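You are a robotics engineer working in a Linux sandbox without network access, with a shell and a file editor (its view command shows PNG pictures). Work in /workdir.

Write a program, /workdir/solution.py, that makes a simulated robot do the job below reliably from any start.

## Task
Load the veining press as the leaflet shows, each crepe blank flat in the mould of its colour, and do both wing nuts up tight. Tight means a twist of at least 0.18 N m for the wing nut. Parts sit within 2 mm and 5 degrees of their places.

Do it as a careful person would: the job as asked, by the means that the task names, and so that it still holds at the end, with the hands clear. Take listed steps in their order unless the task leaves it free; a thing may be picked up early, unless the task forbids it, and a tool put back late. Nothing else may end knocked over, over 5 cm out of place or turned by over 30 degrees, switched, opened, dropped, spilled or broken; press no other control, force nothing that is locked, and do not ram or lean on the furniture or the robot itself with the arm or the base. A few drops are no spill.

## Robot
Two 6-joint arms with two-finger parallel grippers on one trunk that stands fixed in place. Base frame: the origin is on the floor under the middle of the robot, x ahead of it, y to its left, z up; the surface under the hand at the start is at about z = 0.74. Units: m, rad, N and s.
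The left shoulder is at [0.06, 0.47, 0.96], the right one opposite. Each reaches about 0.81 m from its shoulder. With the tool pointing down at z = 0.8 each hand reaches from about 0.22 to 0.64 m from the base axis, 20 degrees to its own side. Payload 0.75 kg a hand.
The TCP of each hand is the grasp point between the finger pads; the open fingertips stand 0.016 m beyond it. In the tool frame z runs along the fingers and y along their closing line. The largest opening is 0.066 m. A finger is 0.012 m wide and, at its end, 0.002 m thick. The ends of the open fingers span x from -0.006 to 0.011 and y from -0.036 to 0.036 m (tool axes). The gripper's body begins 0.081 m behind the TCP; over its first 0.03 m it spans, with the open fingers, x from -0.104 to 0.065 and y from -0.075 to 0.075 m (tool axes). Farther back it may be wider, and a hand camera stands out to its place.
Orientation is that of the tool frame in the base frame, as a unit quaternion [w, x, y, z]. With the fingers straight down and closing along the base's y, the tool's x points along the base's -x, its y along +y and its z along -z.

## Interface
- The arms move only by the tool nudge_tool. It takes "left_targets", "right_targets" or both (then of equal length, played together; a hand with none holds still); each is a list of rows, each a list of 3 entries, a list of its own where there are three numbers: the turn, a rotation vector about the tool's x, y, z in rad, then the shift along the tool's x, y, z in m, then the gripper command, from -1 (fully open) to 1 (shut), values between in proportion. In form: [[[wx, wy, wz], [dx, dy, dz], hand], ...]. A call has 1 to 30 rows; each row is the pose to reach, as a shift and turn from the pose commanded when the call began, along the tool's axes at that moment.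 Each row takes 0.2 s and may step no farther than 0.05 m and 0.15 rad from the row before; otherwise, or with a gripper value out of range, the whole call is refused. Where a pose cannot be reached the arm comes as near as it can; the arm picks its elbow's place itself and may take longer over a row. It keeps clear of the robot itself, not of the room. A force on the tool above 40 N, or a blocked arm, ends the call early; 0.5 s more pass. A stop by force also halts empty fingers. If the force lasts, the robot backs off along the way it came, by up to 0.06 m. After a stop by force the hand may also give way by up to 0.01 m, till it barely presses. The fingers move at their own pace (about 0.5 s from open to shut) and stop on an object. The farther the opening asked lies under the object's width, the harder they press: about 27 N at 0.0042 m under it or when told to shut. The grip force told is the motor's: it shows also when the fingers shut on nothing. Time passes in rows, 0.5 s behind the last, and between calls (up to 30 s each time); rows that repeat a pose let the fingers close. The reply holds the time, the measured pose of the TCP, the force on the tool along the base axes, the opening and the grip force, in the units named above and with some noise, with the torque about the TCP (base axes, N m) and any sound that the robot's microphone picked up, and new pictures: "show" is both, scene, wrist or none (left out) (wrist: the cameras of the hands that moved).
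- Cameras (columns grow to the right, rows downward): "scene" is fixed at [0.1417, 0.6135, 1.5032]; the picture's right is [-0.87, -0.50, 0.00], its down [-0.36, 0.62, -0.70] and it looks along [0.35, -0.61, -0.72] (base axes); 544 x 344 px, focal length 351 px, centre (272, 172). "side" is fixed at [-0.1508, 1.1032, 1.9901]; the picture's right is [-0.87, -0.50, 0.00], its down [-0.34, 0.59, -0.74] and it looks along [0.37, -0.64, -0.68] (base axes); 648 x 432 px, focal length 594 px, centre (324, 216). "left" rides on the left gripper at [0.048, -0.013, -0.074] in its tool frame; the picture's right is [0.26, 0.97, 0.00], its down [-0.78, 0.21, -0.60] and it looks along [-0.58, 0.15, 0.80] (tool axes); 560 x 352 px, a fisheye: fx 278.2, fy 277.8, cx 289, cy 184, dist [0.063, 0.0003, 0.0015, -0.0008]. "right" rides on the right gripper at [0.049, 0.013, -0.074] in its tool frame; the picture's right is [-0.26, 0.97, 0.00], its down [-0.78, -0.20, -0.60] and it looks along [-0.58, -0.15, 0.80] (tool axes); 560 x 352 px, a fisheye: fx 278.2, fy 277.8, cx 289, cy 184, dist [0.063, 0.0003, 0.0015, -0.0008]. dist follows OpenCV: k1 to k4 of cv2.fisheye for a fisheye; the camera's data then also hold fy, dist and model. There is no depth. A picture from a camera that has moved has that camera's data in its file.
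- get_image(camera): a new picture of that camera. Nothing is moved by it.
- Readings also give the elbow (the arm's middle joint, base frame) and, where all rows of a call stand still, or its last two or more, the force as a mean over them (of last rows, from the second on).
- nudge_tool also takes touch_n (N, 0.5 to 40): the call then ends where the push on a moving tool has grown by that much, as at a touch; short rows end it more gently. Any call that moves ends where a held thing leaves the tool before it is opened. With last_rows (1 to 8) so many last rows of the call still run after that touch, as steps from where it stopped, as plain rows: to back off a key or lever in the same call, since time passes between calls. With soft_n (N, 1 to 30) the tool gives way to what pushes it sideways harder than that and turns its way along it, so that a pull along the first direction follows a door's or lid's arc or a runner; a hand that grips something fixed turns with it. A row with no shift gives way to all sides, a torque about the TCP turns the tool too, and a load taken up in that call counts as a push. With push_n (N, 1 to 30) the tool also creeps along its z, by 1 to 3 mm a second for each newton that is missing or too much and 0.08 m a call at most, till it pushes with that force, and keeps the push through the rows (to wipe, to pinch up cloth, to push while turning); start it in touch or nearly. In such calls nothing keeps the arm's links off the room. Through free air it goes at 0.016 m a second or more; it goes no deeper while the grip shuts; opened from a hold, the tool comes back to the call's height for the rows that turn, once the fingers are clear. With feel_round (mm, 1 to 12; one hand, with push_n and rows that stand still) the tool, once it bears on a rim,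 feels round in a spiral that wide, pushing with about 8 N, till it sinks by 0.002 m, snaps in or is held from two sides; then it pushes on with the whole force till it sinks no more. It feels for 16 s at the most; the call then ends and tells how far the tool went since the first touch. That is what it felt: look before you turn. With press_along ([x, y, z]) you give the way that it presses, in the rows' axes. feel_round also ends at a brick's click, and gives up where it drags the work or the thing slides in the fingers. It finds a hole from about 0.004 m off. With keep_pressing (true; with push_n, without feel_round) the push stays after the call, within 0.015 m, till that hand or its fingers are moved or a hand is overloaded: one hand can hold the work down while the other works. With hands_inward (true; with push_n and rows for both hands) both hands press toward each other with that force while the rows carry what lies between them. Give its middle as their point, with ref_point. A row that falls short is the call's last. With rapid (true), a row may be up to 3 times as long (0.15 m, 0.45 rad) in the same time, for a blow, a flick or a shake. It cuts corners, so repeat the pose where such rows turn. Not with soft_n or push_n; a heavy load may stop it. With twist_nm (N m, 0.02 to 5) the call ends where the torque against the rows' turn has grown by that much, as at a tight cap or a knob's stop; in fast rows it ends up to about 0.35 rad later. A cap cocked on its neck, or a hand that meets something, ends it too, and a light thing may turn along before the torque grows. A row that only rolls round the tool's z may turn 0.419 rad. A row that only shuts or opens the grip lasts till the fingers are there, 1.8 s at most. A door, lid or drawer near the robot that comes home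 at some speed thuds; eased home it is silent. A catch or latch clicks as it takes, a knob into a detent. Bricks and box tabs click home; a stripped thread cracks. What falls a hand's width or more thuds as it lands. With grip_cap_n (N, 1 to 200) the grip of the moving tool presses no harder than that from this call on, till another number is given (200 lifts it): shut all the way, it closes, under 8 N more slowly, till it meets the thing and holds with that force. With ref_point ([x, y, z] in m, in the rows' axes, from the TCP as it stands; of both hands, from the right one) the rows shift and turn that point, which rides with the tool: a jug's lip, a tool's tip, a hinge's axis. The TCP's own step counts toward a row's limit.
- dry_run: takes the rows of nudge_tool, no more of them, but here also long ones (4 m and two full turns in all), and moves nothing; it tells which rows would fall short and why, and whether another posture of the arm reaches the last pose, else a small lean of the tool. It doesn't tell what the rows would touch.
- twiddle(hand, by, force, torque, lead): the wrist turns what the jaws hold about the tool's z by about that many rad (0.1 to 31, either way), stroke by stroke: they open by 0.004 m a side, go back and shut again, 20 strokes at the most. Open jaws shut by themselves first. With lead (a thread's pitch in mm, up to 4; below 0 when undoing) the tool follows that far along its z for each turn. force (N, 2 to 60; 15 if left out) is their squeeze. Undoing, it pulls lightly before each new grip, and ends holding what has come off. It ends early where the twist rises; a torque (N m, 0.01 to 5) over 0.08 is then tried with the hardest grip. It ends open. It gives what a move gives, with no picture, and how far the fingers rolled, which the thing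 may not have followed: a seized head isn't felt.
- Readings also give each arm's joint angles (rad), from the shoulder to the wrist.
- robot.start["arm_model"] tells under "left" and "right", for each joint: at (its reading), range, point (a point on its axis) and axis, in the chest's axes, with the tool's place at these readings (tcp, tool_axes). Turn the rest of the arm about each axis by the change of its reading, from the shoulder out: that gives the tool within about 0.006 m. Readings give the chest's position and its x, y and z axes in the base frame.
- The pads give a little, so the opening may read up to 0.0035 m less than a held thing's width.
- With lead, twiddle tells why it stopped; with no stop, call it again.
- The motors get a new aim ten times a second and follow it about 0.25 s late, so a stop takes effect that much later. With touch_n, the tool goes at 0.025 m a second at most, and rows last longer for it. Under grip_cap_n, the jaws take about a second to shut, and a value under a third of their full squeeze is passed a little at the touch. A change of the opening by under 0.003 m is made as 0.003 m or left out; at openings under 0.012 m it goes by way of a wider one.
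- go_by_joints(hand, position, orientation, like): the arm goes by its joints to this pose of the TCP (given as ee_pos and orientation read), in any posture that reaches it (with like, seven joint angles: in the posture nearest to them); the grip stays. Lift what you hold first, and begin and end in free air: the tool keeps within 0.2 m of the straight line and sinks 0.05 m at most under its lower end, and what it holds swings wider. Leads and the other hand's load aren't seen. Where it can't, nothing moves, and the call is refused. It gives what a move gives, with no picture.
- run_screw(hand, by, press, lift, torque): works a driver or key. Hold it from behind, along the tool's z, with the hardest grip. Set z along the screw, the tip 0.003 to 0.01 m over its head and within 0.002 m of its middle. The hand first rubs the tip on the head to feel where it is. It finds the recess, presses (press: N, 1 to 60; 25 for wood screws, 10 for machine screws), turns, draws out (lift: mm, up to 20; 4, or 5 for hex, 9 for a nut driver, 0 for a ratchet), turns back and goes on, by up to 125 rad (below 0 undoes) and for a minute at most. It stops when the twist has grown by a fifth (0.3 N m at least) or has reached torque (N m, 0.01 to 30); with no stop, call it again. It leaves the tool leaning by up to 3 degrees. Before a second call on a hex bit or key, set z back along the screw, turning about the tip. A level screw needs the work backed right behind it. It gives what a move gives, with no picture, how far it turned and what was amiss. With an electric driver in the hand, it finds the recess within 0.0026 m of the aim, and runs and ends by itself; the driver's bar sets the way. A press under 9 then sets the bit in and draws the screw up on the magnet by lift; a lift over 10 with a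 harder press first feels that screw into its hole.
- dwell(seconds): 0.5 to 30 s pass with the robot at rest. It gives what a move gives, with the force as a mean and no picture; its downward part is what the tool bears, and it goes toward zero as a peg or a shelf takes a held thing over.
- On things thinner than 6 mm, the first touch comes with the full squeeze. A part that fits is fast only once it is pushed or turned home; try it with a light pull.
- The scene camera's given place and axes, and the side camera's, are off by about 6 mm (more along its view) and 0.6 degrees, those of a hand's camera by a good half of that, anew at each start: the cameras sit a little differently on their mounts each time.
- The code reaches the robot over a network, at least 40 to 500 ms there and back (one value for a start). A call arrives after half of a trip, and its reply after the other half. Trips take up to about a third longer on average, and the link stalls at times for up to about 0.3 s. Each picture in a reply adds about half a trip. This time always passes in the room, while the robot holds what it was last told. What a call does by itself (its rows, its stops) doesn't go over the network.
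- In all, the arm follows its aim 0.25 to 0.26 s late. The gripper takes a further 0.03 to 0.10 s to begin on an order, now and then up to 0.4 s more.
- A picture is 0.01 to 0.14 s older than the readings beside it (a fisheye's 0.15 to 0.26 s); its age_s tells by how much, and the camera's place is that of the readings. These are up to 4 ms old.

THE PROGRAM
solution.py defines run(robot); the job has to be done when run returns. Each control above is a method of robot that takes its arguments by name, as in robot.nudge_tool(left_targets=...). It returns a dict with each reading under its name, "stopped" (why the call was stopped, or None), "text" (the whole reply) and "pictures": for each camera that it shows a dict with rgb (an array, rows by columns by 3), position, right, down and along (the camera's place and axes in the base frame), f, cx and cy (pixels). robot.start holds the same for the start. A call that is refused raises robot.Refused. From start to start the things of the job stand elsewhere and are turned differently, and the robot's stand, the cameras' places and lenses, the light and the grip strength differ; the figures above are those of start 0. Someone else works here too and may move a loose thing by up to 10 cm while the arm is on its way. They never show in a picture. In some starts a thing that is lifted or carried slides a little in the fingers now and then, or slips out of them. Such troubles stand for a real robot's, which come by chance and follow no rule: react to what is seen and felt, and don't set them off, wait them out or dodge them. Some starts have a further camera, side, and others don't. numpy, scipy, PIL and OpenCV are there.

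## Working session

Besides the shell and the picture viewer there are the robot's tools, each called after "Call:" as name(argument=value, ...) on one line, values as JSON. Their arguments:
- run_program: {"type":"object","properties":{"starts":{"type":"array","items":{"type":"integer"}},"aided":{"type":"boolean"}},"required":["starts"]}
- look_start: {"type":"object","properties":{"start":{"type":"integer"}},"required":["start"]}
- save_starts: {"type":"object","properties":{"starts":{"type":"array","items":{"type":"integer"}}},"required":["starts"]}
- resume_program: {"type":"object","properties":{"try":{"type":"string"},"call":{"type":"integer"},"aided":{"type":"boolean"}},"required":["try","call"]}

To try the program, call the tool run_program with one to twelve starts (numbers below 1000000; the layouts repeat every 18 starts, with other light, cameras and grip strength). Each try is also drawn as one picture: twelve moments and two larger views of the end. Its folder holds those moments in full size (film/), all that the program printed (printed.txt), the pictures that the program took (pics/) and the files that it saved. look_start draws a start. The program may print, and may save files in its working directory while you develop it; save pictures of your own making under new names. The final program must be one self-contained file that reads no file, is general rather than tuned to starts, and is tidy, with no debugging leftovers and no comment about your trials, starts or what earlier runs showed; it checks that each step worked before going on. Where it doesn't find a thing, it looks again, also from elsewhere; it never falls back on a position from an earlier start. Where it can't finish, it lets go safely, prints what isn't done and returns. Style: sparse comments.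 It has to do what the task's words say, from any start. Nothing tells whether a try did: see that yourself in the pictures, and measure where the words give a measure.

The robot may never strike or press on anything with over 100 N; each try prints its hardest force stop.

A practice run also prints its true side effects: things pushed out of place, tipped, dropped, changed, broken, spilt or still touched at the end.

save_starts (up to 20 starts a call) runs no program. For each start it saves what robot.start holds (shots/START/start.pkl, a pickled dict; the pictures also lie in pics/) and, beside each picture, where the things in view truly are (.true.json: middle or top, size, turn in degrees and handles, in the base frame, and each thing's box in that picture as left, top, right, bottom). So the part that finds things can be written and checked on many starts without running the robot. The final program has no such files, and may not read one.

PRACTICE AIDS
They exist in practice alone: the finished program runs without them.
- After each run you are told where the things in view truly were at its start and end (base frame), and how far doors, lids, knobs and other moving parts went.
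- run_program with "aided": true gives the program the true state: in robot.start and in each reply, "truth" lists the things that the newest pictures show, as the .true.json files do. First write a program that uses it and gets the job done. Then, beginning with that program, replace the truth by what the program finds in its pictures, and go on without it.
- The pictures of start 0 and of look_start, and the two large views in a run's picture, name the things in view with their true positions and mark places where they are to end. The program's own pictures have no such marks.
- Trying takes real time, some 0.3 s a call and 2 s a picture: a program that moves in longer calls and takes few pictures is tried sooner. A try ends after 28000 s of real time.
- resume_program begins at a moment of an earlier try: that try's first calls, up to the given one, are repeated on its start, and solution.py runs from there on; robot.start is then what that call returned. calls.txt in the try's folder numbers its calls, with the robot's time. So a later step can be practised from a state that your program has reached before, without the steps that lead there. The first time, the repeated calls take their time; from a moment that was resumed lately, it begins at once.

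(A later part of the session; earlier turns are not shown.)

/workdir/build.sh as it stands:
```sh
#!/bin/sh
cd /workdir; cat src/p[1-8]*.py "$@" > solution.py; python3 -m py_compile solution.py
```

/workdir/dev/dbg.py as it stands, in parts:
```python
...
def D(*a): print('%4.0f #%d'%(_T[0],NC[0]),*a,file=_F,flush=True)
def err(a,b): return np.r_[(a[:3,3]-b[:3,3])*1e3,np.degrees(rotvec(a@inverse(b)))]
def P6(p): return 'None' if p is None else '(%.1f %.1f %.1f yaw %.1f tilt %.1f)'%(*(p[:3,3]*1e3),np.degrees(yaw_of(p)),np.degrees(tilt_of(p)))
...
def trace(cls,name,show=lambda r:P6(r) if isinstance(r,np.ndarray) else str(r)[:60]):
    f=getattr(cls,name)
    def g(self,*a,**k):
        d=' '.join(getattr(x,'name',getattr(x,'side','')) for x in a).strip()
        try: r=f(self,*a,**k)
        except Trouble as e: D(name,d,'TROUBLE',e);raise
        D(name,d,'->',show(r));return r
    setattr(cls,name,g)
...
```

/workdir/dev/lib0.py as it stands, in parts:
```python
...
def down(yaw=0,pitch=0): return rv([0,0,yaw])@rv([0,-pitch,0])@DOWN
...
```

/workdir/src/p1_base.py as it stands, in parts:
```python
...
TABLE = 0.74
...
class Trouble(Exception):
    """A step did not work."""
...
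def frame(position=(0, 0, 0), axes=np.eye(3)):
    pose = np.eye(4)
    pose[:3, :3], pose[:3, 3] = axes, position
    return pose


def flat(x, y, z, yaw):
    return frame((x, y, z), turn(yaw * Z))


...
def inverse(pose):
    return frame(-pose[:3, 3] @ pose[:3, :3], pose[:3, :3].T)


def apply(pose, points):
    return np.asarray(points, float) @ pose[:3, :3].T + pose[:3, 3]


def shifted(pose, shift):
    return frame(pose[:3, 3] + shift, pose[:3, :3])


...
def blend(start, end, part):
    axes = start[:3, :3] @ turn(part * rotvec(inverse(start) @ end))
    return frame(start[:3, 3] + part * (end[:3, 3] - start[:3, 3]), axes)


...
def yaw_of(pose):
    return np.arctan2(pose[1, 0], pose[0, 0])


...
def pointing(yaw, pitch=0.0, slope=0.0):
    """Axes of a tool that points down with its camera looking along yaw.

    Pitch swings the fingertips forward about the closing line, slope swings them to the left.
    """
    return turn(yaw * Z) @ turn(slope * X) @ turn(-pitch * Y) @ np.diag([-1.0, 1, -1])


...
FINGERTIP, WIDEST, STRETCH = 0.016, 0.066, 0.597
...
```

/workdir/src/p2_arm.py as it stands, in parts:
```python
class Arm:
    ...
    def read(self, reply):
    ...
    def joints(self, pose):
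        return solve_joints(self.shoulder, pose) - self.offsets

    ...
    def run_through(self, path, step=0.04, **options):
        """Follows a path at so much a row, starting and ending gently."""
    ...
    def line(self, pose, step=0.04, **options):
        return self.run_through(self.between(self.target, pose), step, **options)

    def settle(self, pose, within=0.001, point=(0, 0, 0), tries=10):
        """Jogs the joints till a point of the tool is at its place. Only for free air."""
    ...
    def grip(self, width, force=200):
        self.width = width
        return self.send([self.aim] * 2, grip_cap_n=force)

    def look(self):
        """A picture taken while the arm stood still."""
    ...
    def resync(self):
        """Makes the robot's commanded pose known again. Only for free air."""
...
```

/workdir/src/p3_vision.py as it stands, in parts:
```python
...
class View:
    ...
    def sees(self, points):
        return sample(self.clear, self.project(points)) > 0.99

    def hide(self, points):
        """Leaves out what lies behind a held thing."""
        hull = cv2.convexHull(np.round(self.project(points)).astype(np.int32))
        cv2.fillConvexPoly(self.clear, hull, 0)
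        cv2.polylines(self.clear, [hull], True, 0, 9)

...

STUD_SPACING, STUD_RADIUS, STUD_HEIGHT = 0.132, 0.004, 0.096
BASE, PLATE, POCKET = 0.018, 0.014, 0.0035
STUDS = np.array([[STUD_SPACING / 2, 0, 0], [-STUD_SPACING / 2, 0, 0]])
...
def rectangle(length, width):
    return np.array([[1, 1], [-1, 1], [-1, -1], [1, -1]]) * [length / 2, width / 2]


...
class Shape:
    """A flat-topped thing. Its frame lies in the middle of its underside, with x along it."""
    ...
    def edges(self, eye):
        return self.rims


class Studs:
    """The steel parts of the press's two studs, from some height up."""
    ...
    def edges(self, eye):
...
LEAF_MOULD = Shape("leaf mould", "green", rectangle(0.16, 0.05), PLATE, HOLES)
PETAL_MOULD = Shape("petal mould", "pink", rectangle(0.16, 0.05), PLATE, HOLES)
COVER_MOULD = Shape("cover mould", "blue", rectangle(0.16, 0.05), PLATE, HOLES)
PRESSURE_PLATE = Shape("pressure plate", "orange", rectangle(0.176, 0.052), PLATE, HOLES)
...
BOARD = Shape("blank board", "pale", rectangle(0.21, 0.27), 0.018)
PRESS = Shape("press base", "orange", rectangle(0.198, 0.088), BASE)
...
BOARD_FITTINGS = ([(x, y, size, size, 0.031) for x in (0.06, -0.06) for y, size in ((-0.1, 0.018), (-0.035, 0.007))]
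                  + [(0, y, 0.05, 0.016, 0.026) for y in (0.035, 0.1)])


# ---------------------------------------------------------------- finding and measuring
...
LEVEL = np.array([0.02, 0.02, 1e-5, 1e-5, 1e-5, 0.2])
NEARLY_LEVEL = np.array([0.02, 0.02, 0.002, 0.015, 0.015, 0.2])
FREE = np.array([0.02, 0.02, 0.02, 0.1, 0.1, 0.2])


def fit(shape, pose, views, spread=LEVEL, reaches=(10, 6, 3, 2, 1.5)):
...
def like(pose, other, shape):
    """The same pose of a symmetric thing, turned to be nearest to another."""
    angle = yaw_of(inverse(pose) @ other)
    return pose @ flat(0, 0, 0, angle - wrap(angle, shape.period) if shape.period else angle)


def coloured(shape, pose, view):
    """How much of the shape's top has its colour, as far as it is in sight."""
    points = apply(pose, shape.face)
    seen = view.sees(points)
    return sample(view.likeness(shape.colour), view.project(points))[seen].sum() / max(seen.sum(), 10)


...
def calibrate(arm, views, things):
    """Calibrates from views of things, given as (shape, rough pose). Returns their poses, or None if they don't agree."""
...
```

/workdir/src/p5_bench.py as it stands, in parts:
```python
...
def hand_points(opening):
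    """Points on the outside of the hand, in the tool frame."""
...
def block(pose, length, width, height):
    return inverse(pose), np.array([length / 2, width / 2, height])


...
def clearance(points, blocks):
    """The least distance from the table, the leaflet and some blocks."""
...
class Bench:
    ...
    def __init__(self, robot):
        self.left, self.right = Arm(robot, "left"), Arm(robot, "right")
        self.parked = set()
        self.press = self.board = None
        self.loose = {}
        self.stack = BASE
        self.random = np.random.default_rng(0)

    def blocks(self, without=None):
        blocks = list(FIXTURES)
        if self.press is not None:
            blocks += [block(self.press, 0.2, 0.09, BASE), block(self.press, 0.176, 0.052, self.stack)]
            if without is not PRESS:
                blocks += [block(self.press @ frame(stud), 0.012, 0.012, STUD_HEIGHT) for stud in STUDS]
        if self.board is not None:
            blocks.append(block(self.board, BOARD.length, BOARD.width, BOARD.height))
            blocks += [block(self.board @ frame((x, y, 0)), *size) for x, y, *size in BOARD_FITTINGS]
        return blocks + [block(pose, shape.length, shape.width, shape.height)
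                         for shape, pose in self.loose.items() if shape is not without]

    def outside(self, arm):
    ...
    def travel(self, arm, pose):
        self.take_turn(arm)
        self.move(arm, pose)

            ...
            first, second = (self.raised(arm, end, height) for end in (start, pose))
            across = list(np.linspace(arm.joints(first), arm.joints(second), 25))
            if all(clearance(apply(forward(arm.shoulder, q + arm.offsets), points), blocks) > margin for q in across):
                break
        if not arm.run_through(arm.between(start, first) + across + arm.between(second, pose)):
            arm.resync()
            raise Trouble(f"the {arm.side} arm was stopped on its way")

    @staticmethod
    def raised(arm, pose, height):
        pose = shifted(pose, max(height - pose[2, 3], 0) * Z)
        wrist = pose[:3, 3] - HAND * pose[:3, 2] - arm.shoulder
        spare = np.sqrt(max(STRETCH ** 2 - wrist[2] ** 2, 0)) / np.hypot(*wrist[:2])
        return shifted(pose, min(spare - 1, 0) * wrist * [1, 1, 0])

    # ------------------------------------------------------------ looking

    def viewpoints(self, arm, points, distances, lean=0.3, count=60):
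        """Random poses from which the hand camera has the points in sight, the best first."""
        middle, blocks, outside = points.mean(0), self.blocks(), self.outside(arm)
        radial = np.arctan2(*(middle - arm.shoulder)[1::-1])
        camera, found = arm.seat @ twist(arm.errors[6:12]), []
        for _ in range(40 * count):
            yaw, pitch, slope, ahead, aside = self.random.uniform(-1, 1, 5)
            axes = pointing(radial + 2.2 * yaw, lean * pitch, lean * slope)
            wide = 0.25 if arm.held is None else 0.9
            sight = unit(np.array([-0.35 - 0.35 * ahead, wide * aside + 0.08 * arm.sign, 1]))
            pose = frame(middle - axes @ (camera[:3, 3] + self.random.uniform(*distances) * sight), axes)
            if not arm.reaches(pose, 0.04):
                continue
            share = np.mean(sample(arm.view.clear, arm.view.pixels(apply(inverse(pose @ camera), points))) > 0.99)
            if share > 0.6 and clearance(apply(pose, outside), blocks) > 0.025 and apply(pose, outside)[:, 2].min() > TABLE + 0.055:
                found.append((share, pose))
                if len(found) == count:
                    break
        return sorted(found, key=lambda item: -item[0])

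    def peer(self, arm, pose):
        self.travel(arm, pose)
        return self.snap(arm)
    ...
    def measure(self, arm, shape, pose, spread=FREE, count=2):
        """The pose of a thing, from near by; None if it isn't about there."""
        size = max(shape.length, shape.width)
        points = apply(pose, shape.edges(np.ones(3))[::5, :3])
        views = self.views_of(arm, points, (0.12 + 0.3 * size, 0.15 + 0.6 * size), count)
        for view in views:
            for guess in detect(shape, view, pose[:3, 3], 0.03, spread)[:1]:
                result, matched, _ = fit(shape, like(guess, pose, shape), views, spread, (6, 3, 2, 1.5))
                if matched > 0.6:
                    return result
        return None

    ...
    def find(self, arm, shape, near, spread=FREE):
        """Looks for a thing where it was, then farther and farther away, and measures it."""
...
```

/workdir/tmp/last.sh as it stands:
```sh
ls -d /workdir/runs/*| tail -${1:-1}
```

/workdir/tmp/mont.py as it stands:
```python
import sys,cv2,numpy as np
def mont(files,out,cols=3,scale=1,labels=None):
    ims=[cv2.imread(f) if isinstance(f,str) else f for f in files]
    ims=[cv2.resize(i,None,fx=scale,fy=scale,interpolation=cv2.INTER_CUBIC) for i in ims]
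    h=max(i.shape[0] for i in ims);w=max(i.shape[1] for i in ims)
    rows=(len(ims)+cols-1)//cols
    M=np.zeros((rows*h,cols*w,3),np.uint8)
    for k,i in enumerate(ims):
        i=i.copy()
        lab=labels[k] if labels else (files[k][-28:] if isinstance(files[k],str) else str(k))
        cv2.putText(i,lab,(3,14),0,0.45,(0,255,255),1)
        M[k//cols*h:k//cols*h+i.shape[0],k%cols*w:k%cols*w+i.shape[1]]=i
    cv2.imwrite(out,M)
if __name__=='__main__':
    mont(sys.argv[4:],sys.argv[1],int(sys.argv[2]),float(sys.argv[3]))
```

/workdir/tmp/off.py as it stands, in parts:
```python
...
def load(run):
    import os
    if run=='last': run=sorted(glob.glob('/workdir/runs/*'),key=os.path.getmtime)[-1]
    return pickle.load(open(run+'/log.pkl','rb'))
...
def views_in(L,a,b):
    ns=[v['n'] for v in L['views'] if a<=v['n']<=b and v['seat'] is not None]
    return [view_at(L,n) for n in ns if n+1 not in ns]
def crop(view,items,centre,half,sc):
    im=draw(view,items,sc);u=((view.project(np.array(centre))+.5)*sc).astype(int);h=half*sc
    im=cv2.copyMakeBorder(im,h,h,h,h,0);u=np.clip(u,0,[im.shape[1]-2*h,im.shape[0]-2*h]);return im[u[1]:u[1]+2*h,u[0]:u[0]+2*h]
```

View /workdir/tmp/m1.png

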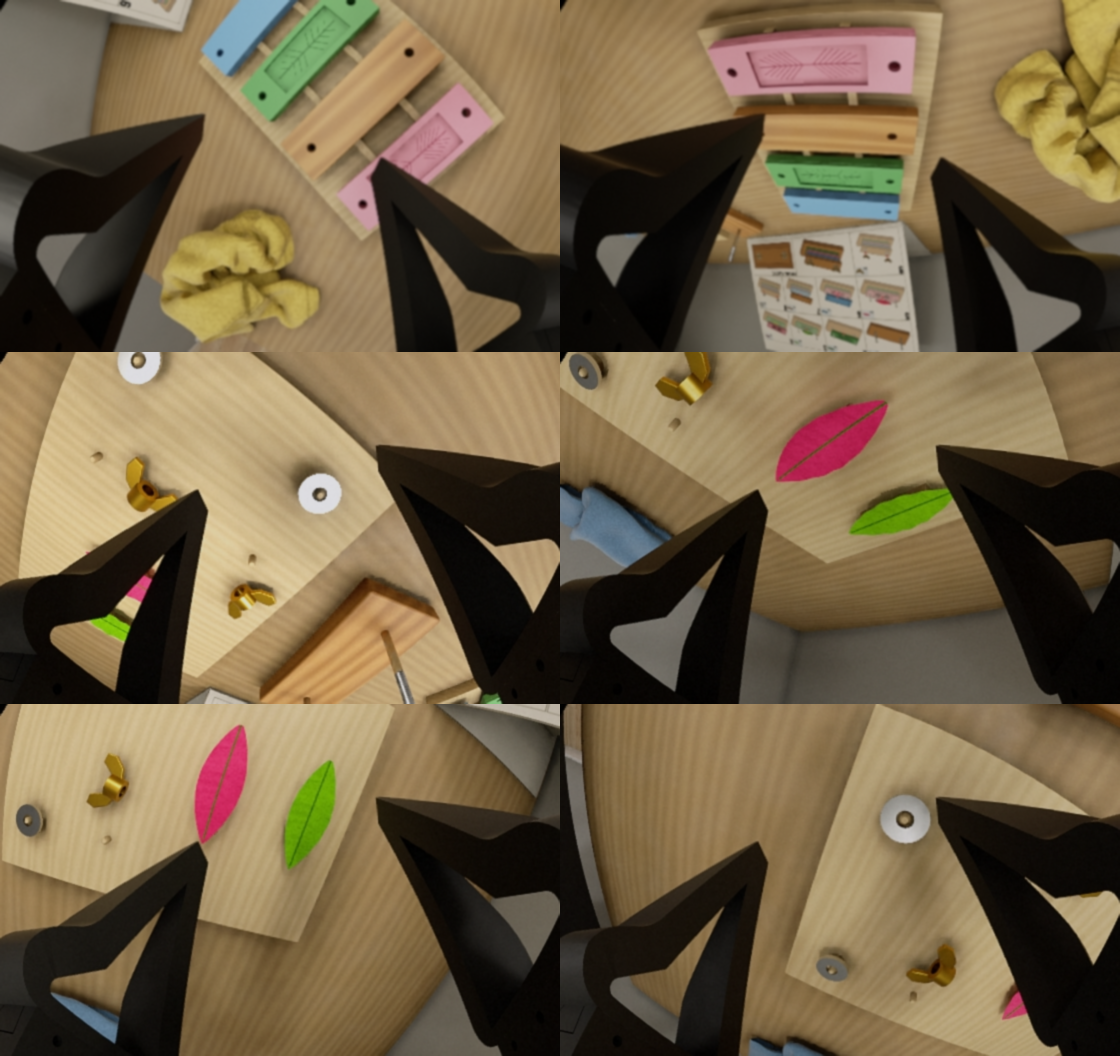

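```bash
cd /workdir && sed -i 's/STUD_RADIUS, STUD_HEIGHT = 0.132, 0.004,/STUD_RADIUS, STUD_HEIGHT = 0.132, 0.0038,/' src/p3_vision.py && python3 - <<'E'
import json,glob,numpy as np
for s in range(18):
    T={}
    for f in glob.glob(f'shots/{s}/pics/*.true.json'):
        for t in json.load(open(f))['things']: T.setdefault(t['name'],{})[tuple(t['centre'])]=t
    def g(n): return ' '.join('(%.3f %.3f y%d t%d)'%(*t['centre'][:2],t['yaw'],t['tilt']) for t in T.get(n,{}).values())
    print(s,'P',g('veining press base'),'C',g('cover mould'),'Pe',g('petal mould'),'B',g('blank board'),'N',g('wing nut'))
    if s==0: print(T.keys())
E
```

```text
0 P (0.572 0.012 y27 t0) C (0.630 0.346 y-81 t0) Pe (0.405 0.311 y-81 t0) B (0.575 -0.228 y-100 t0) N (0.637 -0.146 y-91 t90) (0.545 -0.324 y115 t90)
dict_keys(['veining press base', 'leaf mould', 'wired leaf blank', 'petal mould', 'wired petal blank', 'cover mould', 'pressure plate', 'thick washer', 'wing nut', 'blank board', 'blue linen napkin'])
1 P (0.534 0.103 y-11 t0) C (0.640 0.383 y-86 t0) Pe (0.412 0.366 y-86 t0) B (0.582 -0.205 y-90 t0) N (0.532 -0.089 y25 t0) (0.510 -0.302 y-11 t90)
2 P (0.496 -0.048 y35 t0) C (0.674 0.233 y-87 t0) Pe (0.446 0.221 y-87 t0) B (0.577 -0.273 y-88 t0) N (0.693 -0.334 y-175 t90) (0.541 -0.394 y-179 t0)
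3 P (0.501 -0.020 y-9 t0) C (0.644 0.316 y-73 t0) Pe (0.426 0.248 y-73 t0) B (0.587 -0.328 y-92 t0) N (0.619 -0.454 y7 t90) (0.556 -0.352 y-143 t90)
4 P (0.576 -0.041 y43 t0) C (0.685 0.247 y-92 t0) Pe (0.457 0.254 y-92 t0) B (0.580 -0.322 y-85 t0) N (0.602 -0.202 y-124 t36) (0.531 -0.348 y43 t90)
5 P (0.492 -0.022 y-95 t0) C (0.630 0.253 y-87 t0) Pe (0.402 0.241 y-87 t0) B (0.581 -0.296 y-93 t0) N (0.598 -0.450 y-142 t90) (0.526 -0.377 y-41 t90)
6 P (0.506 -0.053 y-166 t0) C (0.645 0.281 y-76 t0) Pe (0.424 0.225 y-76 t0) B (0.584 -0.298 y-93 t0) N (0.615 -0.173 y-40 t90) (0.531 -0.396 y170 t90)
7 P (0.591 0.035 y-55 t0) C (0.643 0.290 y-84 t0) Pe (0.416 0.266 y-84 t0) B (0.591 -0.347 y-90 t0) N (0.608 -0.166 y-178 t90) (0.511 -0.357 y68 t90)
8 P (0.581 0.029 y179 t0) C (0.631 0.291 y-78 t0) Pe (0.408 0.244 y-78 t0) B (0.577 -0.301 y-84 t0) N (0.714 -0.369 y-135 t90) (0.550 -0.407 y-66 t90)
9 P (0.526 0.013 y-151 t0) C (0.636 0.248 y-96 t0) Pe (0.409 0.273 y-96 t0) B (0.578 -0.261 y-92 t0) N (0.679 -0.136 y-23 t122) (0.556 -0.337 y-55 t90)
10 P (0.612 0.074 y66 t0) C (0.627 0.333 y-109 t0) Pe (0.412 0.408 y-109 t0) B  N (0.593 -0.347 y-122 t90) (0.550 -0.265 y-90 t0)
11 P (0.530 -0.037 y9 t0) C (0.669 0.288 y-89 t0) Pe (0.441 0.284 y-89 t0) B (0.576 -0.335 y-99 t0) N (0.596 -0.433 y122 t90) (0.518 -0.328 y93 t90)
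12 P (0.602 -0.088 y11 t0) C (0.624 0.227 y-117 t0) Pe (0.420 0.329 y-117 t0) B (0.581 -0.297 y-89 t0) N (0.575 -0.220 y158 t90) (0.542 -0.318 y-102 t90)
13 P (0.551 0.013 y16 t0) C (0.624 0.232 y-109 t0) Pe (0.408 0.307 y-109 t0) B (0.586 -0.339 y-92 t0) N (0.613 -0.428 y155 t90) (0.561 -0.333 y82 t90)
14 P (0.562 -0.062 y88 t0) C (0.640 0.234 y-101 t0) Pe (0.416 0.276 y-101 t0) B (0.585 -0.305 y-90 t0) N (0.521 -0.435 y-18 t90) (0.550 -0.365 y-90 t0)
15 P (0.572 0.102 y16 t0) C (0.632 0.378 y-71 t0) Pe (0.417 0.302 y-71 t0) B (0.585 -0.200 y-87 t0) N (0.538 -0.315 y-166 t63) (0.539 -0.238 y-163 t90)
16 P (0.582 0.131 y10 t0) C (0.647 0.404 y-80 t0) Pe (0.422 0.364 y-80 t0) B (0.576 -0.246 y-100 t0) N (0.605 -0.131 y48 t72) (0.452 -0.328 y155 t90)
17 P (0.496 -0.015 y132 t0) C (0.680 0.246 y-88 t0) Pe (0.452 0.238 y-88 t0) B (0.575 -0.330 y-99 t0) N (0.476 -0.189 y-147 t90) (0.551 -0.414 y-145 t90)
```

```bash
cd /workdir && python3 - <<'E'
import re
s=open('src/p5_bench.py').read()
s=s.replace('''        self.press = self.board = None
''','''        self.press = self.board = self.rack = None
''')
s=s.replace('''            blocks += [block(self.board @ frame((x, y, 0)), *size) for x, y, *size in BOARD_FITTINGS]
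''','''            blocks += [block(self.board @ frame((x, y, 0)), *size) for x, y, *size in BOARD_FITTINGS]
        if self.rack is not None:
            blocks += [block(self.rack @ frame((x, y, 0)), *size) for x, y, *size in RACK_PARTS]
''')
s=s.replace('''        if self.press is not None:
            blocks += [block(self.press, 0.2, 0.09, BASE), block(self.press, 0.176, 0.052, self.stack)]
            if without is not PRESS:
                blocks += [block(self.press @ frame(stud), 0.012, 0.012, STUD_HEIGHT) for stud in STUDS]
''','''        if self.press is not None and without is not PRESS:
            blocks += [block(self.press, 0.2, 0.09, BASE), block(self.press, 0.176, 0.052, self.stack)]
            blocks += [block(self.press @ frame(stud), 0.012, 0.012, STUD_HEIGHT) for stud in STUDS]
''')
s=s.replace('''    def viewpoints(self, arm, points, distances, lean=0.3, count=60):
        """Random poses from which the hand camera has the points in sight, the best first."""''','''    def viewpoints(self, arm, points, distances, lean=0.3, count=60, fixed=None):
        """Random poses from which the hand camera has the points in sight, the best first."""''')
s=s.replace('''            axes = pointing(radial + 2.2 * yaw, lean * pitch, lean * slope)
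            wide = 0.25 if arm.held is None else 0.9''','''            axes = pointing(radial + 2.2 * yaw, lean * pitch, lean * slope) if fixed is None else fixed
            wide = 0.25 if arm.held is None and fixed is None else 0.9''')
s=s.replace('''            if share > 0.6 and clearance(apply(pose, outside), blocks) > 0.025 and apply(pose, outside)[:, 2].min() > TABLE + 0.055:''','''            hand = apply(pose, outside)
            if share > 0.6 and hand[:, 2].min() > TABLE + 0.055 and clearance(hand, blocks) > 0.02:''')
s=s.replace('''    @staticmethod
    def snap(arm):
        view = arm.look()
        if arm.held is not None:
            view.hide(apply(view.hand() @ arm.held[1], arm.held[0].hull))
        return view

    def views_of(self, arm, points, distances, count=2):
        """Pictures of some points from different sides, with little travel."""
        middle, views = points.mean(0), []
        for lean in (0.3, 0.6, 0.9):
            options = self.viewpoints(arm, points, distances, lean)
            if len(options) > 15:
                break
''','''    @staticmethod
    def snap(arm):
        """Takes a picture, and from it how a held thing sits in the fingers."""
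        view = arm.look()
        if arm.held is not None:
            shape, seat = arm.held
            for reaches in ((4, 2, 1.5), (16, 10, 6, 3, 2, 1.5)):
                pose, matched, _ = fit(shape, view.hand() @ seat, [view], IN_HAND, reaches)
                if matched > 0.6 and coloured(shape, pose, view) > 0.5:
                    break
            else:
                raise Trouble(f"the {shape.name} is not in the fingers as it was")
            arm.held = shape, inverse(view.hand()) @ pose
            view.hide(apply(pose, shape.hull))
        return view

    def views_of(self, arm, points, distances, count=2, axes=None):
        """Pictures of some points from different sides, with little travel, if it can be with the given tool axes."""
        middle, views = points.mean(0), []
        for lean, fixed in ((0.3, axes), (0.3, None), (0.6, None), (0.9, None)):
            options = self.viewpoints(arm, points, distances, lean, fixed=fixed)
            if len(options) > 15:
                break
''')
s=s.replace('''                if matched > 0.6:
                    return result''','''                if matched > 0.5:
                    return result''')
open('src/p5_bench.py','w').write(s)
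s=open('src/p3_vision.py').read()
s=s.replace('''                  + [(0, y, 0.05, 0.016, 0.026) for y in (0.035, 0.1)])
''','''                  + [(0, y, 0.05, 0.016, 0.026) for y in (0.035, 0.1)])
RACK_PARTS = [(0, 0, 0.2, 0.31, 0.018), (0.03, 0, 0.008, 0.3, 0.026), (-0.03, 0, 0.008, 0.3, 0.026)]
''')
s=s.replace('''FREE = np.array([0.02, 0.02, 0.02, 0.1, 0.1, 0.2])
''','''FREE = np.array([0.02, 0.02, 0.02, 0.1, 0.1, 0.2])
IN_HAND = np.array([0.01, 0.005, 0.005, 0.05, 0.1, 0.05])
''')
open('src/p3_vision.py','w').write(s)
E
cat > src/p6_handling.py <<'E'
# ---------------------------------------------------------------- handling

def grasp_seat(yaw, pitch, slope, tip):
    """A thing's pose in the tool frame when the point between the fingertips is at tip, in the thing's frame."""
    axes = pointing(yaw, pitch, slope)
    return inverse(frame(np.asarray(tip) - FINGERTIP * axes[:, 2], axes))


def backed(pose, distance):
    return shifted(pose, -distance * pose[:3, 2])


class Handling(Bench):
    """Finding the press and moving things."""

    def locate_press(self, arm, axes=None):
        """Measures the studs from near by, after a search if they aren't where they were."""
        studs = Studs(self.stack)
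        for attempt in range(4):
            if attempt:
                top = self.top or PRESS
                height = self.stack - top.height
                found = self.find(arm, top, self.press[:3, 3] + height * Z, LEVEL)
                self.press = like(shifted(found, -height * Z), self.press, PRESS)
            points = apply(self.press, studs.edges(np.ones(3))[::4, :3])
            views = self.views_of(arm, points, (0.13, 0.21), 2, axes)
            pose, matched, seen = fit(studs, self.press, views, LEVEL, (12, 8, 5, 3, 2, 1.5))
            if matched > 0.7 and seen > 0.6:
                self.press = pose
                return
        raise Trouble("the studs were not found")

    def plan_drag(self, spot):
        """The arm, its grip on a stud and the press's way to a place near the robot, with the most room."""
        blocks, plans = self.blocks(PRESS), []
        hand = hand_points(0.03)
        for _ in range(3000):
            arm, stud = (self.left, self.right)[self.random.integers(2)], STUDS[self.random.integers(2)]
            skew, pitch, swing, dx, dy = self.random.uniform(-1, 1, 5) * [0.5, 1.0, 0.8, 0.03, 0.03]
            middle = apply(self.press, stud + (STUD_HEIGHT - 0.025) * Z)
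            grasp = frame(middle, pointing(np.arctan2(*(middle - arm.shoulder)[1::-1]) + skew, abs(pitch)))
            end = flat(spot[0] + dx, spot[1] + dy, TABLE, yaw_of(self.press) + swing)
            way = [blend(self.press, end, part) for part in np.linspace(0, 1, 9)]
            grasps = [pose @ inverse(self.press) @ grasp for pose in way]
            if all(arm.reaches(pose, 0.03) for pose in [shifted(grasp, 0.05 * Z), shifted(grasps[-1], 0.05 * Z)] + grasps):
                room = [clearance(apply(shifted(pose, 0.05 * Z), PRESS.hull) * [1, 1, 0] + (TABLE + 0.015) * Z, blocks) for pose in way]
                cost = 0.5 * abs(pitch) + 0.3 * abs(swing) + 0.3 * abs(skew) + 10 * np.hypot(dx, dy) - 100 * np.mean(room) - 100 * min(room)
                if all(clearance(apply(pose, hand), blocks) > 0.01 for pose in grasps):
                    plans.append((cost, arm, inverse(self.press) @ grasp, end))
        if not plans:
            raise Trouble("the press can't be reached")
        return min(plans, key=lambda plan: plan[0])[1:]

    def drag_press(self, spot):
        arm, grasp, end = self.plan_drag(spot)
        self.locate_press(arm)
        arm.grip(0.04)
        self.travel(arm, shifted(self.press @ grasp, 0.055 * Z))
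        arm.line(self.press @ grasp)
        arm.settle(self.press @ grasp, 0.002)
        arm.grip(0)
        start = self.press
        if arm.opening > 0.004:
            arm.run_through([arm.joints(blend(start, end, part) @ grasp) for part in np.linspace(0, 1, 30)], 0.015)
            self.press = arm.pose @ inverse(grasp)
            self.press = flat(*self.press[:2, 3], TABLE, yaw_of(self.press))
        arm.grip(0.04)
        arm.line(shifted(arm.pose, 0.055 * Z))

    def choose_seat(self, arm, shape, pose, seats, opening, goals=()):
        """The first of some grips that the arm can take, and with which it reaches one of the goals, if any."""
        hand, blocks = hand_points(opening), self.blocks(shape)
        for seat in seats:
            grasp = pose @ inverse(seat)
            if (all(arm.reaches(p, 0.02) for p in (grasp, backed(grasp, 0.02)))
                    and clearance(apply(grasp, hand), blocks) > 0.0005
                    and (not goals or self.placing(arm, seat, goals) is not None)):
                return seat
        return None

    def placing(self, arm, seat, goals):
        """The goal for a held thing that is the easiest to reach, from over the studs down."""
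        hand, blocks, options = hand_points(arm.width), self.blocks(), []
        for goal in goals:
            grasp = goal @ inverse(seat)
            over = shifted(grasp, max(TABLE + STUD_HEIGHT + 0.012 - goal[2, 3], 0) * Z)
            if arm.reaches(grasp, 0.03) and arm.reaches(over, 0.03) and clearance(apply(grasp, hand), blocks) > 0:
                options.append((abs(arm.joints(grasp)[5]), goal))
        return min(options, key=lambda option: option[0])[1] if options else None

    def pick(self, arm, shape, pose, seat, opening, force):
        """Takes a thing from a measured pose and lifts it."""
        arm.grip(opening)
        self.travel(arm, backed(pose @ inverse(seat), 0.035))
        view = self.snap(arm)
        now, matched, seen = fit(shape, pose, [view], np.array([0.003, 0.003, 0.001, 0.003, 0.003, 0.03]), (5, 3, 2, 1.5))
        if matched < 0.5 or coloured(shape, now, view) < 0.5:
            raise Trouble(f"the {shape.name} is no longer where it was")
        grasp = now @ inverse(seat)
        arm.line(backed(grasp, 0.008))
        arm.settle(backed(grasp, 0.008), 0.0015)
        arm.line(grasp)
        arm.settle(grasp, 0.001, tries=3)
        arm.grip(0, force)
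        self.loose.pop(shape, None)
        arm.held = shape, inverse(arm.pose) @ now
        arm.line(self.raised(arm, arm.pose, arm.pose[2, 3] + 0.03))
        self.snap(arm)


def plate_seats():
    options = [(abs(pitch) + 4 * abs(slope) + 12 * abs(shift), grasp_seat(yaw, pitch, slope, (shift, 0, 0.003 - 0.012 * abs(slope))))
               for yaw in (0, np.pi) for pitch in np.arange(-0.3, 0.31, 0.1)
               for slope in np.arange(-0.36, 0.37, 0.03) for shift in (0, 0.015, -0.015)]
    return [seat for _, seat in sorted(options, key=lambda option: option[0])]


E
sed -i 's/        self.stack = BASE$/        self.stack, self.top = BASE, None/' src/p5_bench.py
cat > dev/setup.py <<'E'
for n in('measure','find','locate_press','drag_press','pick'): trace(Handling,n)
trace(Bench,'calibrate',lambda r:[P6(p) for p in r])
_fit=fit
def fit(shape,pose,views,spread=LEVEL,reaches=(10,6,3,2,1.5)):
    r=_fit(shape,pose,views,spread,reaches)
    if VERBOSE[0] or shape.name=='studs': D('   fit',shape.name,len(views),P6(r[0]),'m %.2f s %.2f'%r[1:],'moved',err(r[0],pose))
    return r
VERBOSE=[0]
def setup(B):
    L,R=B.left,B.right
    for A in (L,R): A.resync()
    B.travel(R,frame((0.36,-0.28,1.0),pointing(0)));B.snap(R)
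    board,=B.calibrate(R,[BOARD],np.array([0.58,-0.28,0.74]))
    B.board=like(board,flat(0,0,0,-np.pi/2),BOARD)
    B.travel(L,frame((0.36,0.28,1.0),pointing(0)));B.snap(L)
    ms=[LEAF_MOULD,PETAL_MOULD,COVER_MOULD]
    ps=B.calibrate(L,ms,np.array([0.53,0.3,0.766]))
    B.loose.update(zip(ms,ps))
    B.rack=flat(*(ps[1][:2,3]+ps[2][:2,3])/2,TABLE,yaw_of(ps[0]))
    B.loose[PRESSURE_PLATE]=B.find(L,PRESSURE_PLATE,B.rack[:3,3]+0.026*Z)
    B.press=B.find(L,PRESS,np.array([0.55,0.0,0.74]),LEVEL)
    B.drag_press((0.315,-0.02));D('press',P6(B.press))
E
cat > dev/e11.py <<'E'
@guarded
def run(robot):
    B=Handling(robot);L,R=B.left,B.right
    setup(B)
    B.locate_press(L)
    VERBOSE[0]=1
    shape=LEAF_MOULD
    pose=B.measure(L,shape,B.loose[shape])
    goals=[B.press@flat(0,0,B.stack,a) for a in(0,np.pi)]
    seat=B.choose_seat(L,shape,pose,plate_seats(),WIDEST,goals);D('seat',err(seat,np.eye(4)))
    B.pick(L,shape,pose,seat,WIDEST,200);D('open',L.opening,'held',err(L.held[1],seat))
    goal=B.placing(L,L.held[1],goals)
    B.locate_press(L,(goal@inverse(L.held[1]))[:3,:3])
    goal=B.placing(L,L.held[1],[B.press@flat(0,0,STUD_HEIGHT,a) for a in(0,np.pi)])
    VERBOSE[0]=0
    def holes():
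        p=inverse(goal)@L.pose@L.held[1];return (apply(p,STUDS)-STUDS).ravel()*1e3
    B.travel(L,shifted(goal,0.025*Z)@inverse(L.held[1]));B.snap(L)
    rng=np.random.default_rng(1)
    for k in range(16):
        off=np.r_[rng.uniform(-1,1,2)*(0.001 if k<6 else 0.002),0]
        T=shifted(goal,off)@inverse(L.held[1])
        L.line(shifted(T,0.004*Z));L.settle(shifted(T,0.004*Z),0.0008);h0=holes()
        L.line(shifted(T,-0.009*Z),0.003);B.snap(L)
        D('peck',off[:2]*1e3,'hover',h0,'end',holes(),'F',np.array(L.reply['left_contact_force']))
        L.line(shifted(T,0.008*Z));B.snap(L)
    B.locate_press(L,(goal@inverse(L.held[1]))[:3,:3])
E
./build.sh dev/dbg.py dev/setup.py dev/e11.py
```

```text
(no output)
```

Call:
run_program(starts=[0])

```text
start 0: the program ran to its end; ended at 513 s after 251 calls; force stops 0; side effects: none; picture: runs/015_start0/film.png
truly, at the start (base frame, m): veining press base middle [0.572, 0.012, 0.788], turned 27.0 degrees; leaf mould middle [0.555, 0.334, 0.773], turned -81.0 degrees; wired leaf blank middle [0.673, -0.246, 0.767], turned -100.0 degrees; petal mould middle [0.405, 0.311, 0.773], turned -81.0 degrees; wired petal blank middle [0.609, -0.234, 0.767], turned -100.0 degrees; cover mould middle [0.63, 0.346, 0.773], turned -81.0 degrees; pressure plate middle [0.48, 0.322, 0.773], turned -81.0 degrees; thick washer middle [0.487, -0.152, 0.767], turned -100.0 degrees; thick washer middle [0.466, -0.27, 0.767], turned -100.0 degrees; wing nut middle [0.637, -0.146, 0.766], turned -91.0 degrees; wing nut middle [0.545, -0.324, 0.766], turned 115.0 degrees; blank board middle [0.575, -0.228, 0.755], turned -100.0 degrees; blue linen napkin middle [0.527, -0.51, 0.76], its own corners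 [[0.514, -0.512, 0.741], [0.455, -0.566, 0.741], [0.544, -0.542, 0.787], [0.643, -0.487, 0.741]], 16% lying open
truly, at the end (base frame, m): veining press base middle [0.323, -0.022, 0.788], turned 10.0 degrees; leaf mould middle [0.324, -0.022, 0.769], turned -170.0 degrees; wired leaf blank middle [0.673, -0.246, 0.767], turned -100.0 degrees; petal mould middle [0.405, 0.311, 0.773], turned -81.0 degrees; wired petal blank middle [0.609, -0.234, 0.767], turned -100.0 degrees; cover mould middle [0.63, 0.346, 0.773], turned -81.0 degrees; pressure plate middle [0.48, 0.322, 0.773], turned -81.0 degrees; thick washer middle [0.487, -0.152, 0.767], turned -100.0 degrees; thick washer middle [0.466, -0.27, 0.767], turned -100.0 degrees; wing nut middle [0.637, -0.146, 0.766], turned -91.0 degrees; wing nut middle [0.545, -0.324, 0.766], turned 115.0 degrees; blue linen napkin middle [0.527, -0.51, 0.76], its own corners [[0.514, -0.512, 0.741], [0.455, -0.566, 0.741], [0.544, -0.542, 0.787], [0.643, -0.487, 0.741]], 16% lying open; blank board middle [0.575, -0.228, 0.755], turned -100.0 degrees; mould board middle [0.517, 0.328, 0.753], turned -81.0 degrees
```

```bash
cd /workdir && cat $(sh tmp/last.sh)/dbg.txt
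```

```text
  69 #30 calibrate right -> ['(571.9 -228.9 740.0 yaw 79.7 tilt 0.0)']
 136 #59 calibrate left -> ['(564.2 334.1 766.0 yaw 99.0 tilt 0.0)', '(413.9 310.4 766.0 yaw 98.9 tilt 0.0)', '(639.4 346.0 766.0 yaw 99.0 tilt 0.0)']
 155 #65 measure left pressure plate -> (488.9 322.4 765.2 yaw 99.1 tilt 0.6)
 155 #65 find left pressure plate -> (488.9 322.4 765.2 yaw 99.1 tilt 0.6)
 173 #72 measure left press base -> (597.5 20.4 740.0 yaw 27.0 tilt 0.0)
 173 #72 find left press base -> (597.5 20.4 740.0 yaw 27.0 tilt 0.0)
 199 #78    fit studs 2 (598.9 18.6 740.0 yaw 27.0 tilt 0.0) m 0.05 s 1.00 moved [ 1.46 -1.72  0.    0.    0.    0.07]
 214 #86 measure right press base -> None
 230 #94 measure right press base -> None
 249 #102 measure right press base -> None
 267 #108 measure right press base -> None
 295 #120 measure right press base -> (571.8 12.8 740.0 yaw 27.0 tilt 0.0)
 295 #120 find right press base -> (571.8 12.8 740.0 yaw 27.0 tilt 0.0)
 307 #125    fit studs 2 (568.6 11.0 740.0 yaw 26.7 tilt 0.0) m 0.94 s 1.00 moved [-3.15 -1.78 -0.    0.   -0.   -0.24]
 307 #125 locate_press right -> None
 323 #132 drag_press  -> None
 323 #132 press (320.6 -23.9 740.0 yaw 9.8 tilt 0.0)
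 337 #138    fit studs 2 (332.6 -19.3 740.0 yaw 5.9 tilt 0.0) m 0.60 s 1.00 moved [12.01  4.65 -0.    0.   -0.   -3.88]
 352 #144 measure left press base -> (332.8 -22.6 740.0 yaw 9.7 tilt 0.0)
 352 #144 find left press base -> (332.8 -22.6 740.0 yaw 9.7 tilt 0.0)
 360 #148    fit studs 2 (332.4 -23.5 740.0 yaw 9.8 tilt 0.0) m 0.75 s 1.00 moved [-0.43 -0.89 -0.    0.   -0.    0.08]
 360 #148 locate_press left -> None
 371 #152    fit leaf mould 1 (563.3 333.6 765.9 yaw 99.0 tilt 2.7) m 0.98 s 1.00 moved [-0.92 -0.55 -0.14 -0.48  2.69  0.02]
 371 #152    fit leaf mould 2 (564.0 333.8 765.7 yaw 99.0 tilt 0.9) m 0.95 s 1.00 moved [ 0.65  0.19 -0.14  0.06 -1.84 -0.  ]
 371 #152 measure left leaf mould -> (564.0 333.8 765.7 yaw 99.0 tilt 0.9)
 371 #152 seat [  0.   0.  19.   0. 180.   0.]
 377 #156    fit leaf mould 1 (564.1 334.8 765.5 yaw 99.1 tilt 0.9) m 0.89 s 0.66 moved [ 0.16  1.01 -0.18  0.05 -0.07  0.08]
 390 #165    fit leaf mould 1 (563.0 334.6 793.4 yaw 98.9 tilt 0.5) m 0.91 s 0.49 moved [ 0.92  0.17  0.61  0.9  -1.14 -0.14]
 390 #165 pick left leaf mould -> None
 390 #165 open 0.0496 held [-0.83 -1.26  0.8   1.35 -0.69  0.06]
 395 #167    fit leaf mould 1 (289.3 11.7 860.5 yaw 9.8 tilt 0.2) m 0.96 s 0.62 moved [ 0.1  -0.13  0.37 -0.01  0.36  0.13]
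 398 #169    fit leaf mould 1 (270.7 13.2 876.3 yaw 9.9 tilt 0.9) m 0.98 s 0.60 moved [-0.05 -0.01 -0.01  0.03 -0.03 -0.01]
 398 #169    fit studs 2 (333.1 -24.2 740.0 yaw 10.0 tilt 0.0) m 0.84 s 0.80 moved [ 0.73 -0.65  0.   -0.    0.    0.13]
 398 #169 locate_press left -> None
 406 #174 peck [0.02 0.9 ] hover [-0.05  1.35  4.19 -0.05  1.52  4.53] end [ 0.3   0.83 -7.3   0.3   1.   -7.16] F [-1.3  2.5 -2.3]
 426 #189 peck [-0.71  0.9 ] hover [-0.29  0.51  4.16 -0.29  0.84  3.88] end [ -0.14   0.92 -11.65  -0.13   1.22 -11.92] F [ 1.7 -3.9 -1.4]
 437 #197 peck [-0.38 -0.15] hover [-0.47 -0.22  3.96 -0.47 -0.51  4.05] end [-0.26 -0.22 -9.54 -0.25 -0.37 -7.99] F [ 1.8 -2.1 -1. ]
 457 #212 peck [ 0.66 -0.18] hover [0.66 1.02 2.75 0.66 1.18 2.91] end [ 0.88 -0.37 -3.29  0.88 -0.3  -4.3 ] F [-1.2  3.7  0.4]
 464 #217 peck [ 0.1  -0.94] hover [ 0.04 -1.21  5.3   0.04 -0.98  5.06] end [ 0.56 -0.44 -3.23  0.57 -0.23 -4.5 ] F [-1.8  3.5 -1. ]
 476 #226 peck [0.51 0.08] hover [0.73 0.6  3.14 0.73 0.56 3.16] end [ 0.48 -0.16 -6.55  0.5  -0.12 -8.63] F [ 1.1 -2.7 -0.8]
 487 #234 peck [-0.68  1.15] hover [-0.18  1.64  3.04 -0.18  1.65  3.01] end [ 0.09  1.49 -8.27  0.09  1.31 -8.31] F [-0.2 -1.3 -1.1]
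 495 #239 peck [-0.79 -0.19] hover [-0.84  0.44  5.3  -0.84 -0.03  5.01] end [-0.19 -0.99 -2.62 -0.19 -1.52 -3.69] F [ 0.5 -2.   3.3]
 502 #244 peck [-1.46 -0.39] hover [-2.04 -0.18  4.29 -2.03 -0.67  4.36] end [-1.15  0.03 -2.79 -1.14 -0.06 -4.42] F [ 2.2 -0.8  5.1]
 510 #249   STOP left stopped in row 2 (left hand): the held thing left the tool; the commanded pose is now the measured one ['stopped in row 2 (left hand): the held thing left the tool; the commanded pose is now the measured one']
 512 #251 Traceback (most recent call last):
  File "solution.py", line 1007, in run
    try: f(robot)
         ~^^^^^^^
  File "solution.py", line 1056, in run
    L.line(shifted(T,-0.009*Z),0.003);B.snap(L)
                                      ~~~~~~^^^
  File "solution.py", line 791, in snap
    raise Trouble(f"the {shape.name} is not in the fingers as it was")
<run_path>.Trouble: the leaf mould is not in the fingers as it was

 512 #251 cpu 25
```

```bash
cd /workdir && cat > tmp/t7.py <<'E'
exec(open('/workdir/tmp/off.py').read())
L=load('runs/015_start0')
V=views_in(L,73,125);print([(v.n,v.arm.side) for v in V])
P=flat(.5686,.011,.74,np.radians(26.8))
V=[v for v in V if v.arm.side=='right' and v.sees(apply(P,PRESS.face)).mean()>0.7]
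print([v.n for v in V])
for h in (0.016,0.018,0.02,0.022,0.024):
  for l,w in((0.198,0.088),(0.2,0.09)):
    S=Shape('b','orange',rectangle(l,w),h)
    p,m,s=fit(S,P,V,LEVEL,(4,3,2,1.5));print(h,l,p[:3,3]*1e3,round(m,2))
S=Shape('b','orange',rectangle(.2,.09),.022)
ims=[crop(v,[(S,P),(Studs(0),P)],P[:3,3]+[0,0,.03],130,2) for v in V[:6]]
mont(ims,'tmp/m1.png',3)
E
python3 tmp/t7.py
```

```text
[(76, 'right'), (78, 'right'), (80, 'right'), (84, 'right'), (86, 'right'), (89, 'right'), (92, 'right'), (94, 'right'), (96, 'right'), (98, 'right'), (100, 'right'), (102, 'right'), (104, 'right'), (106, 'right'), (108, 'right'), (110, 'right'), (112, 'right'), (114, 'right'), (116, 'right'), (118, 'right'), (120, 'right'), (123, 'right'), (125, 'right')]
[76, 78, 80, 84, 86, 89, 92, 94, 96, 98, 100, 102, 104, 106, 108, 110, 112, 116, 118, 120, 123, 125]
0.016 0.198 [569.61  12.05 740.01] 0.4
0.016 0.2 [570.72  11.98 740.  ] 0.39
0.018 0.198 [569.45  11.63 740.01] 0.53
0.018 0.2 [570.25  12.26 740.01] 0.54
0.02 0.198 [569.09  11.29 740.01] 0.76
0.02 0.2 [569.61  12.05 739.99] 0.66
0.022 0.198 [568.72  10.74 739.98] 0.69
0.022 0.2 [569.69  10.66 739.99] 0.5
0.024 0.198 [568.38  10.08 739.98] 0.39
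0.024 0.2 [569.43  10.42 739.99] 0.33
```

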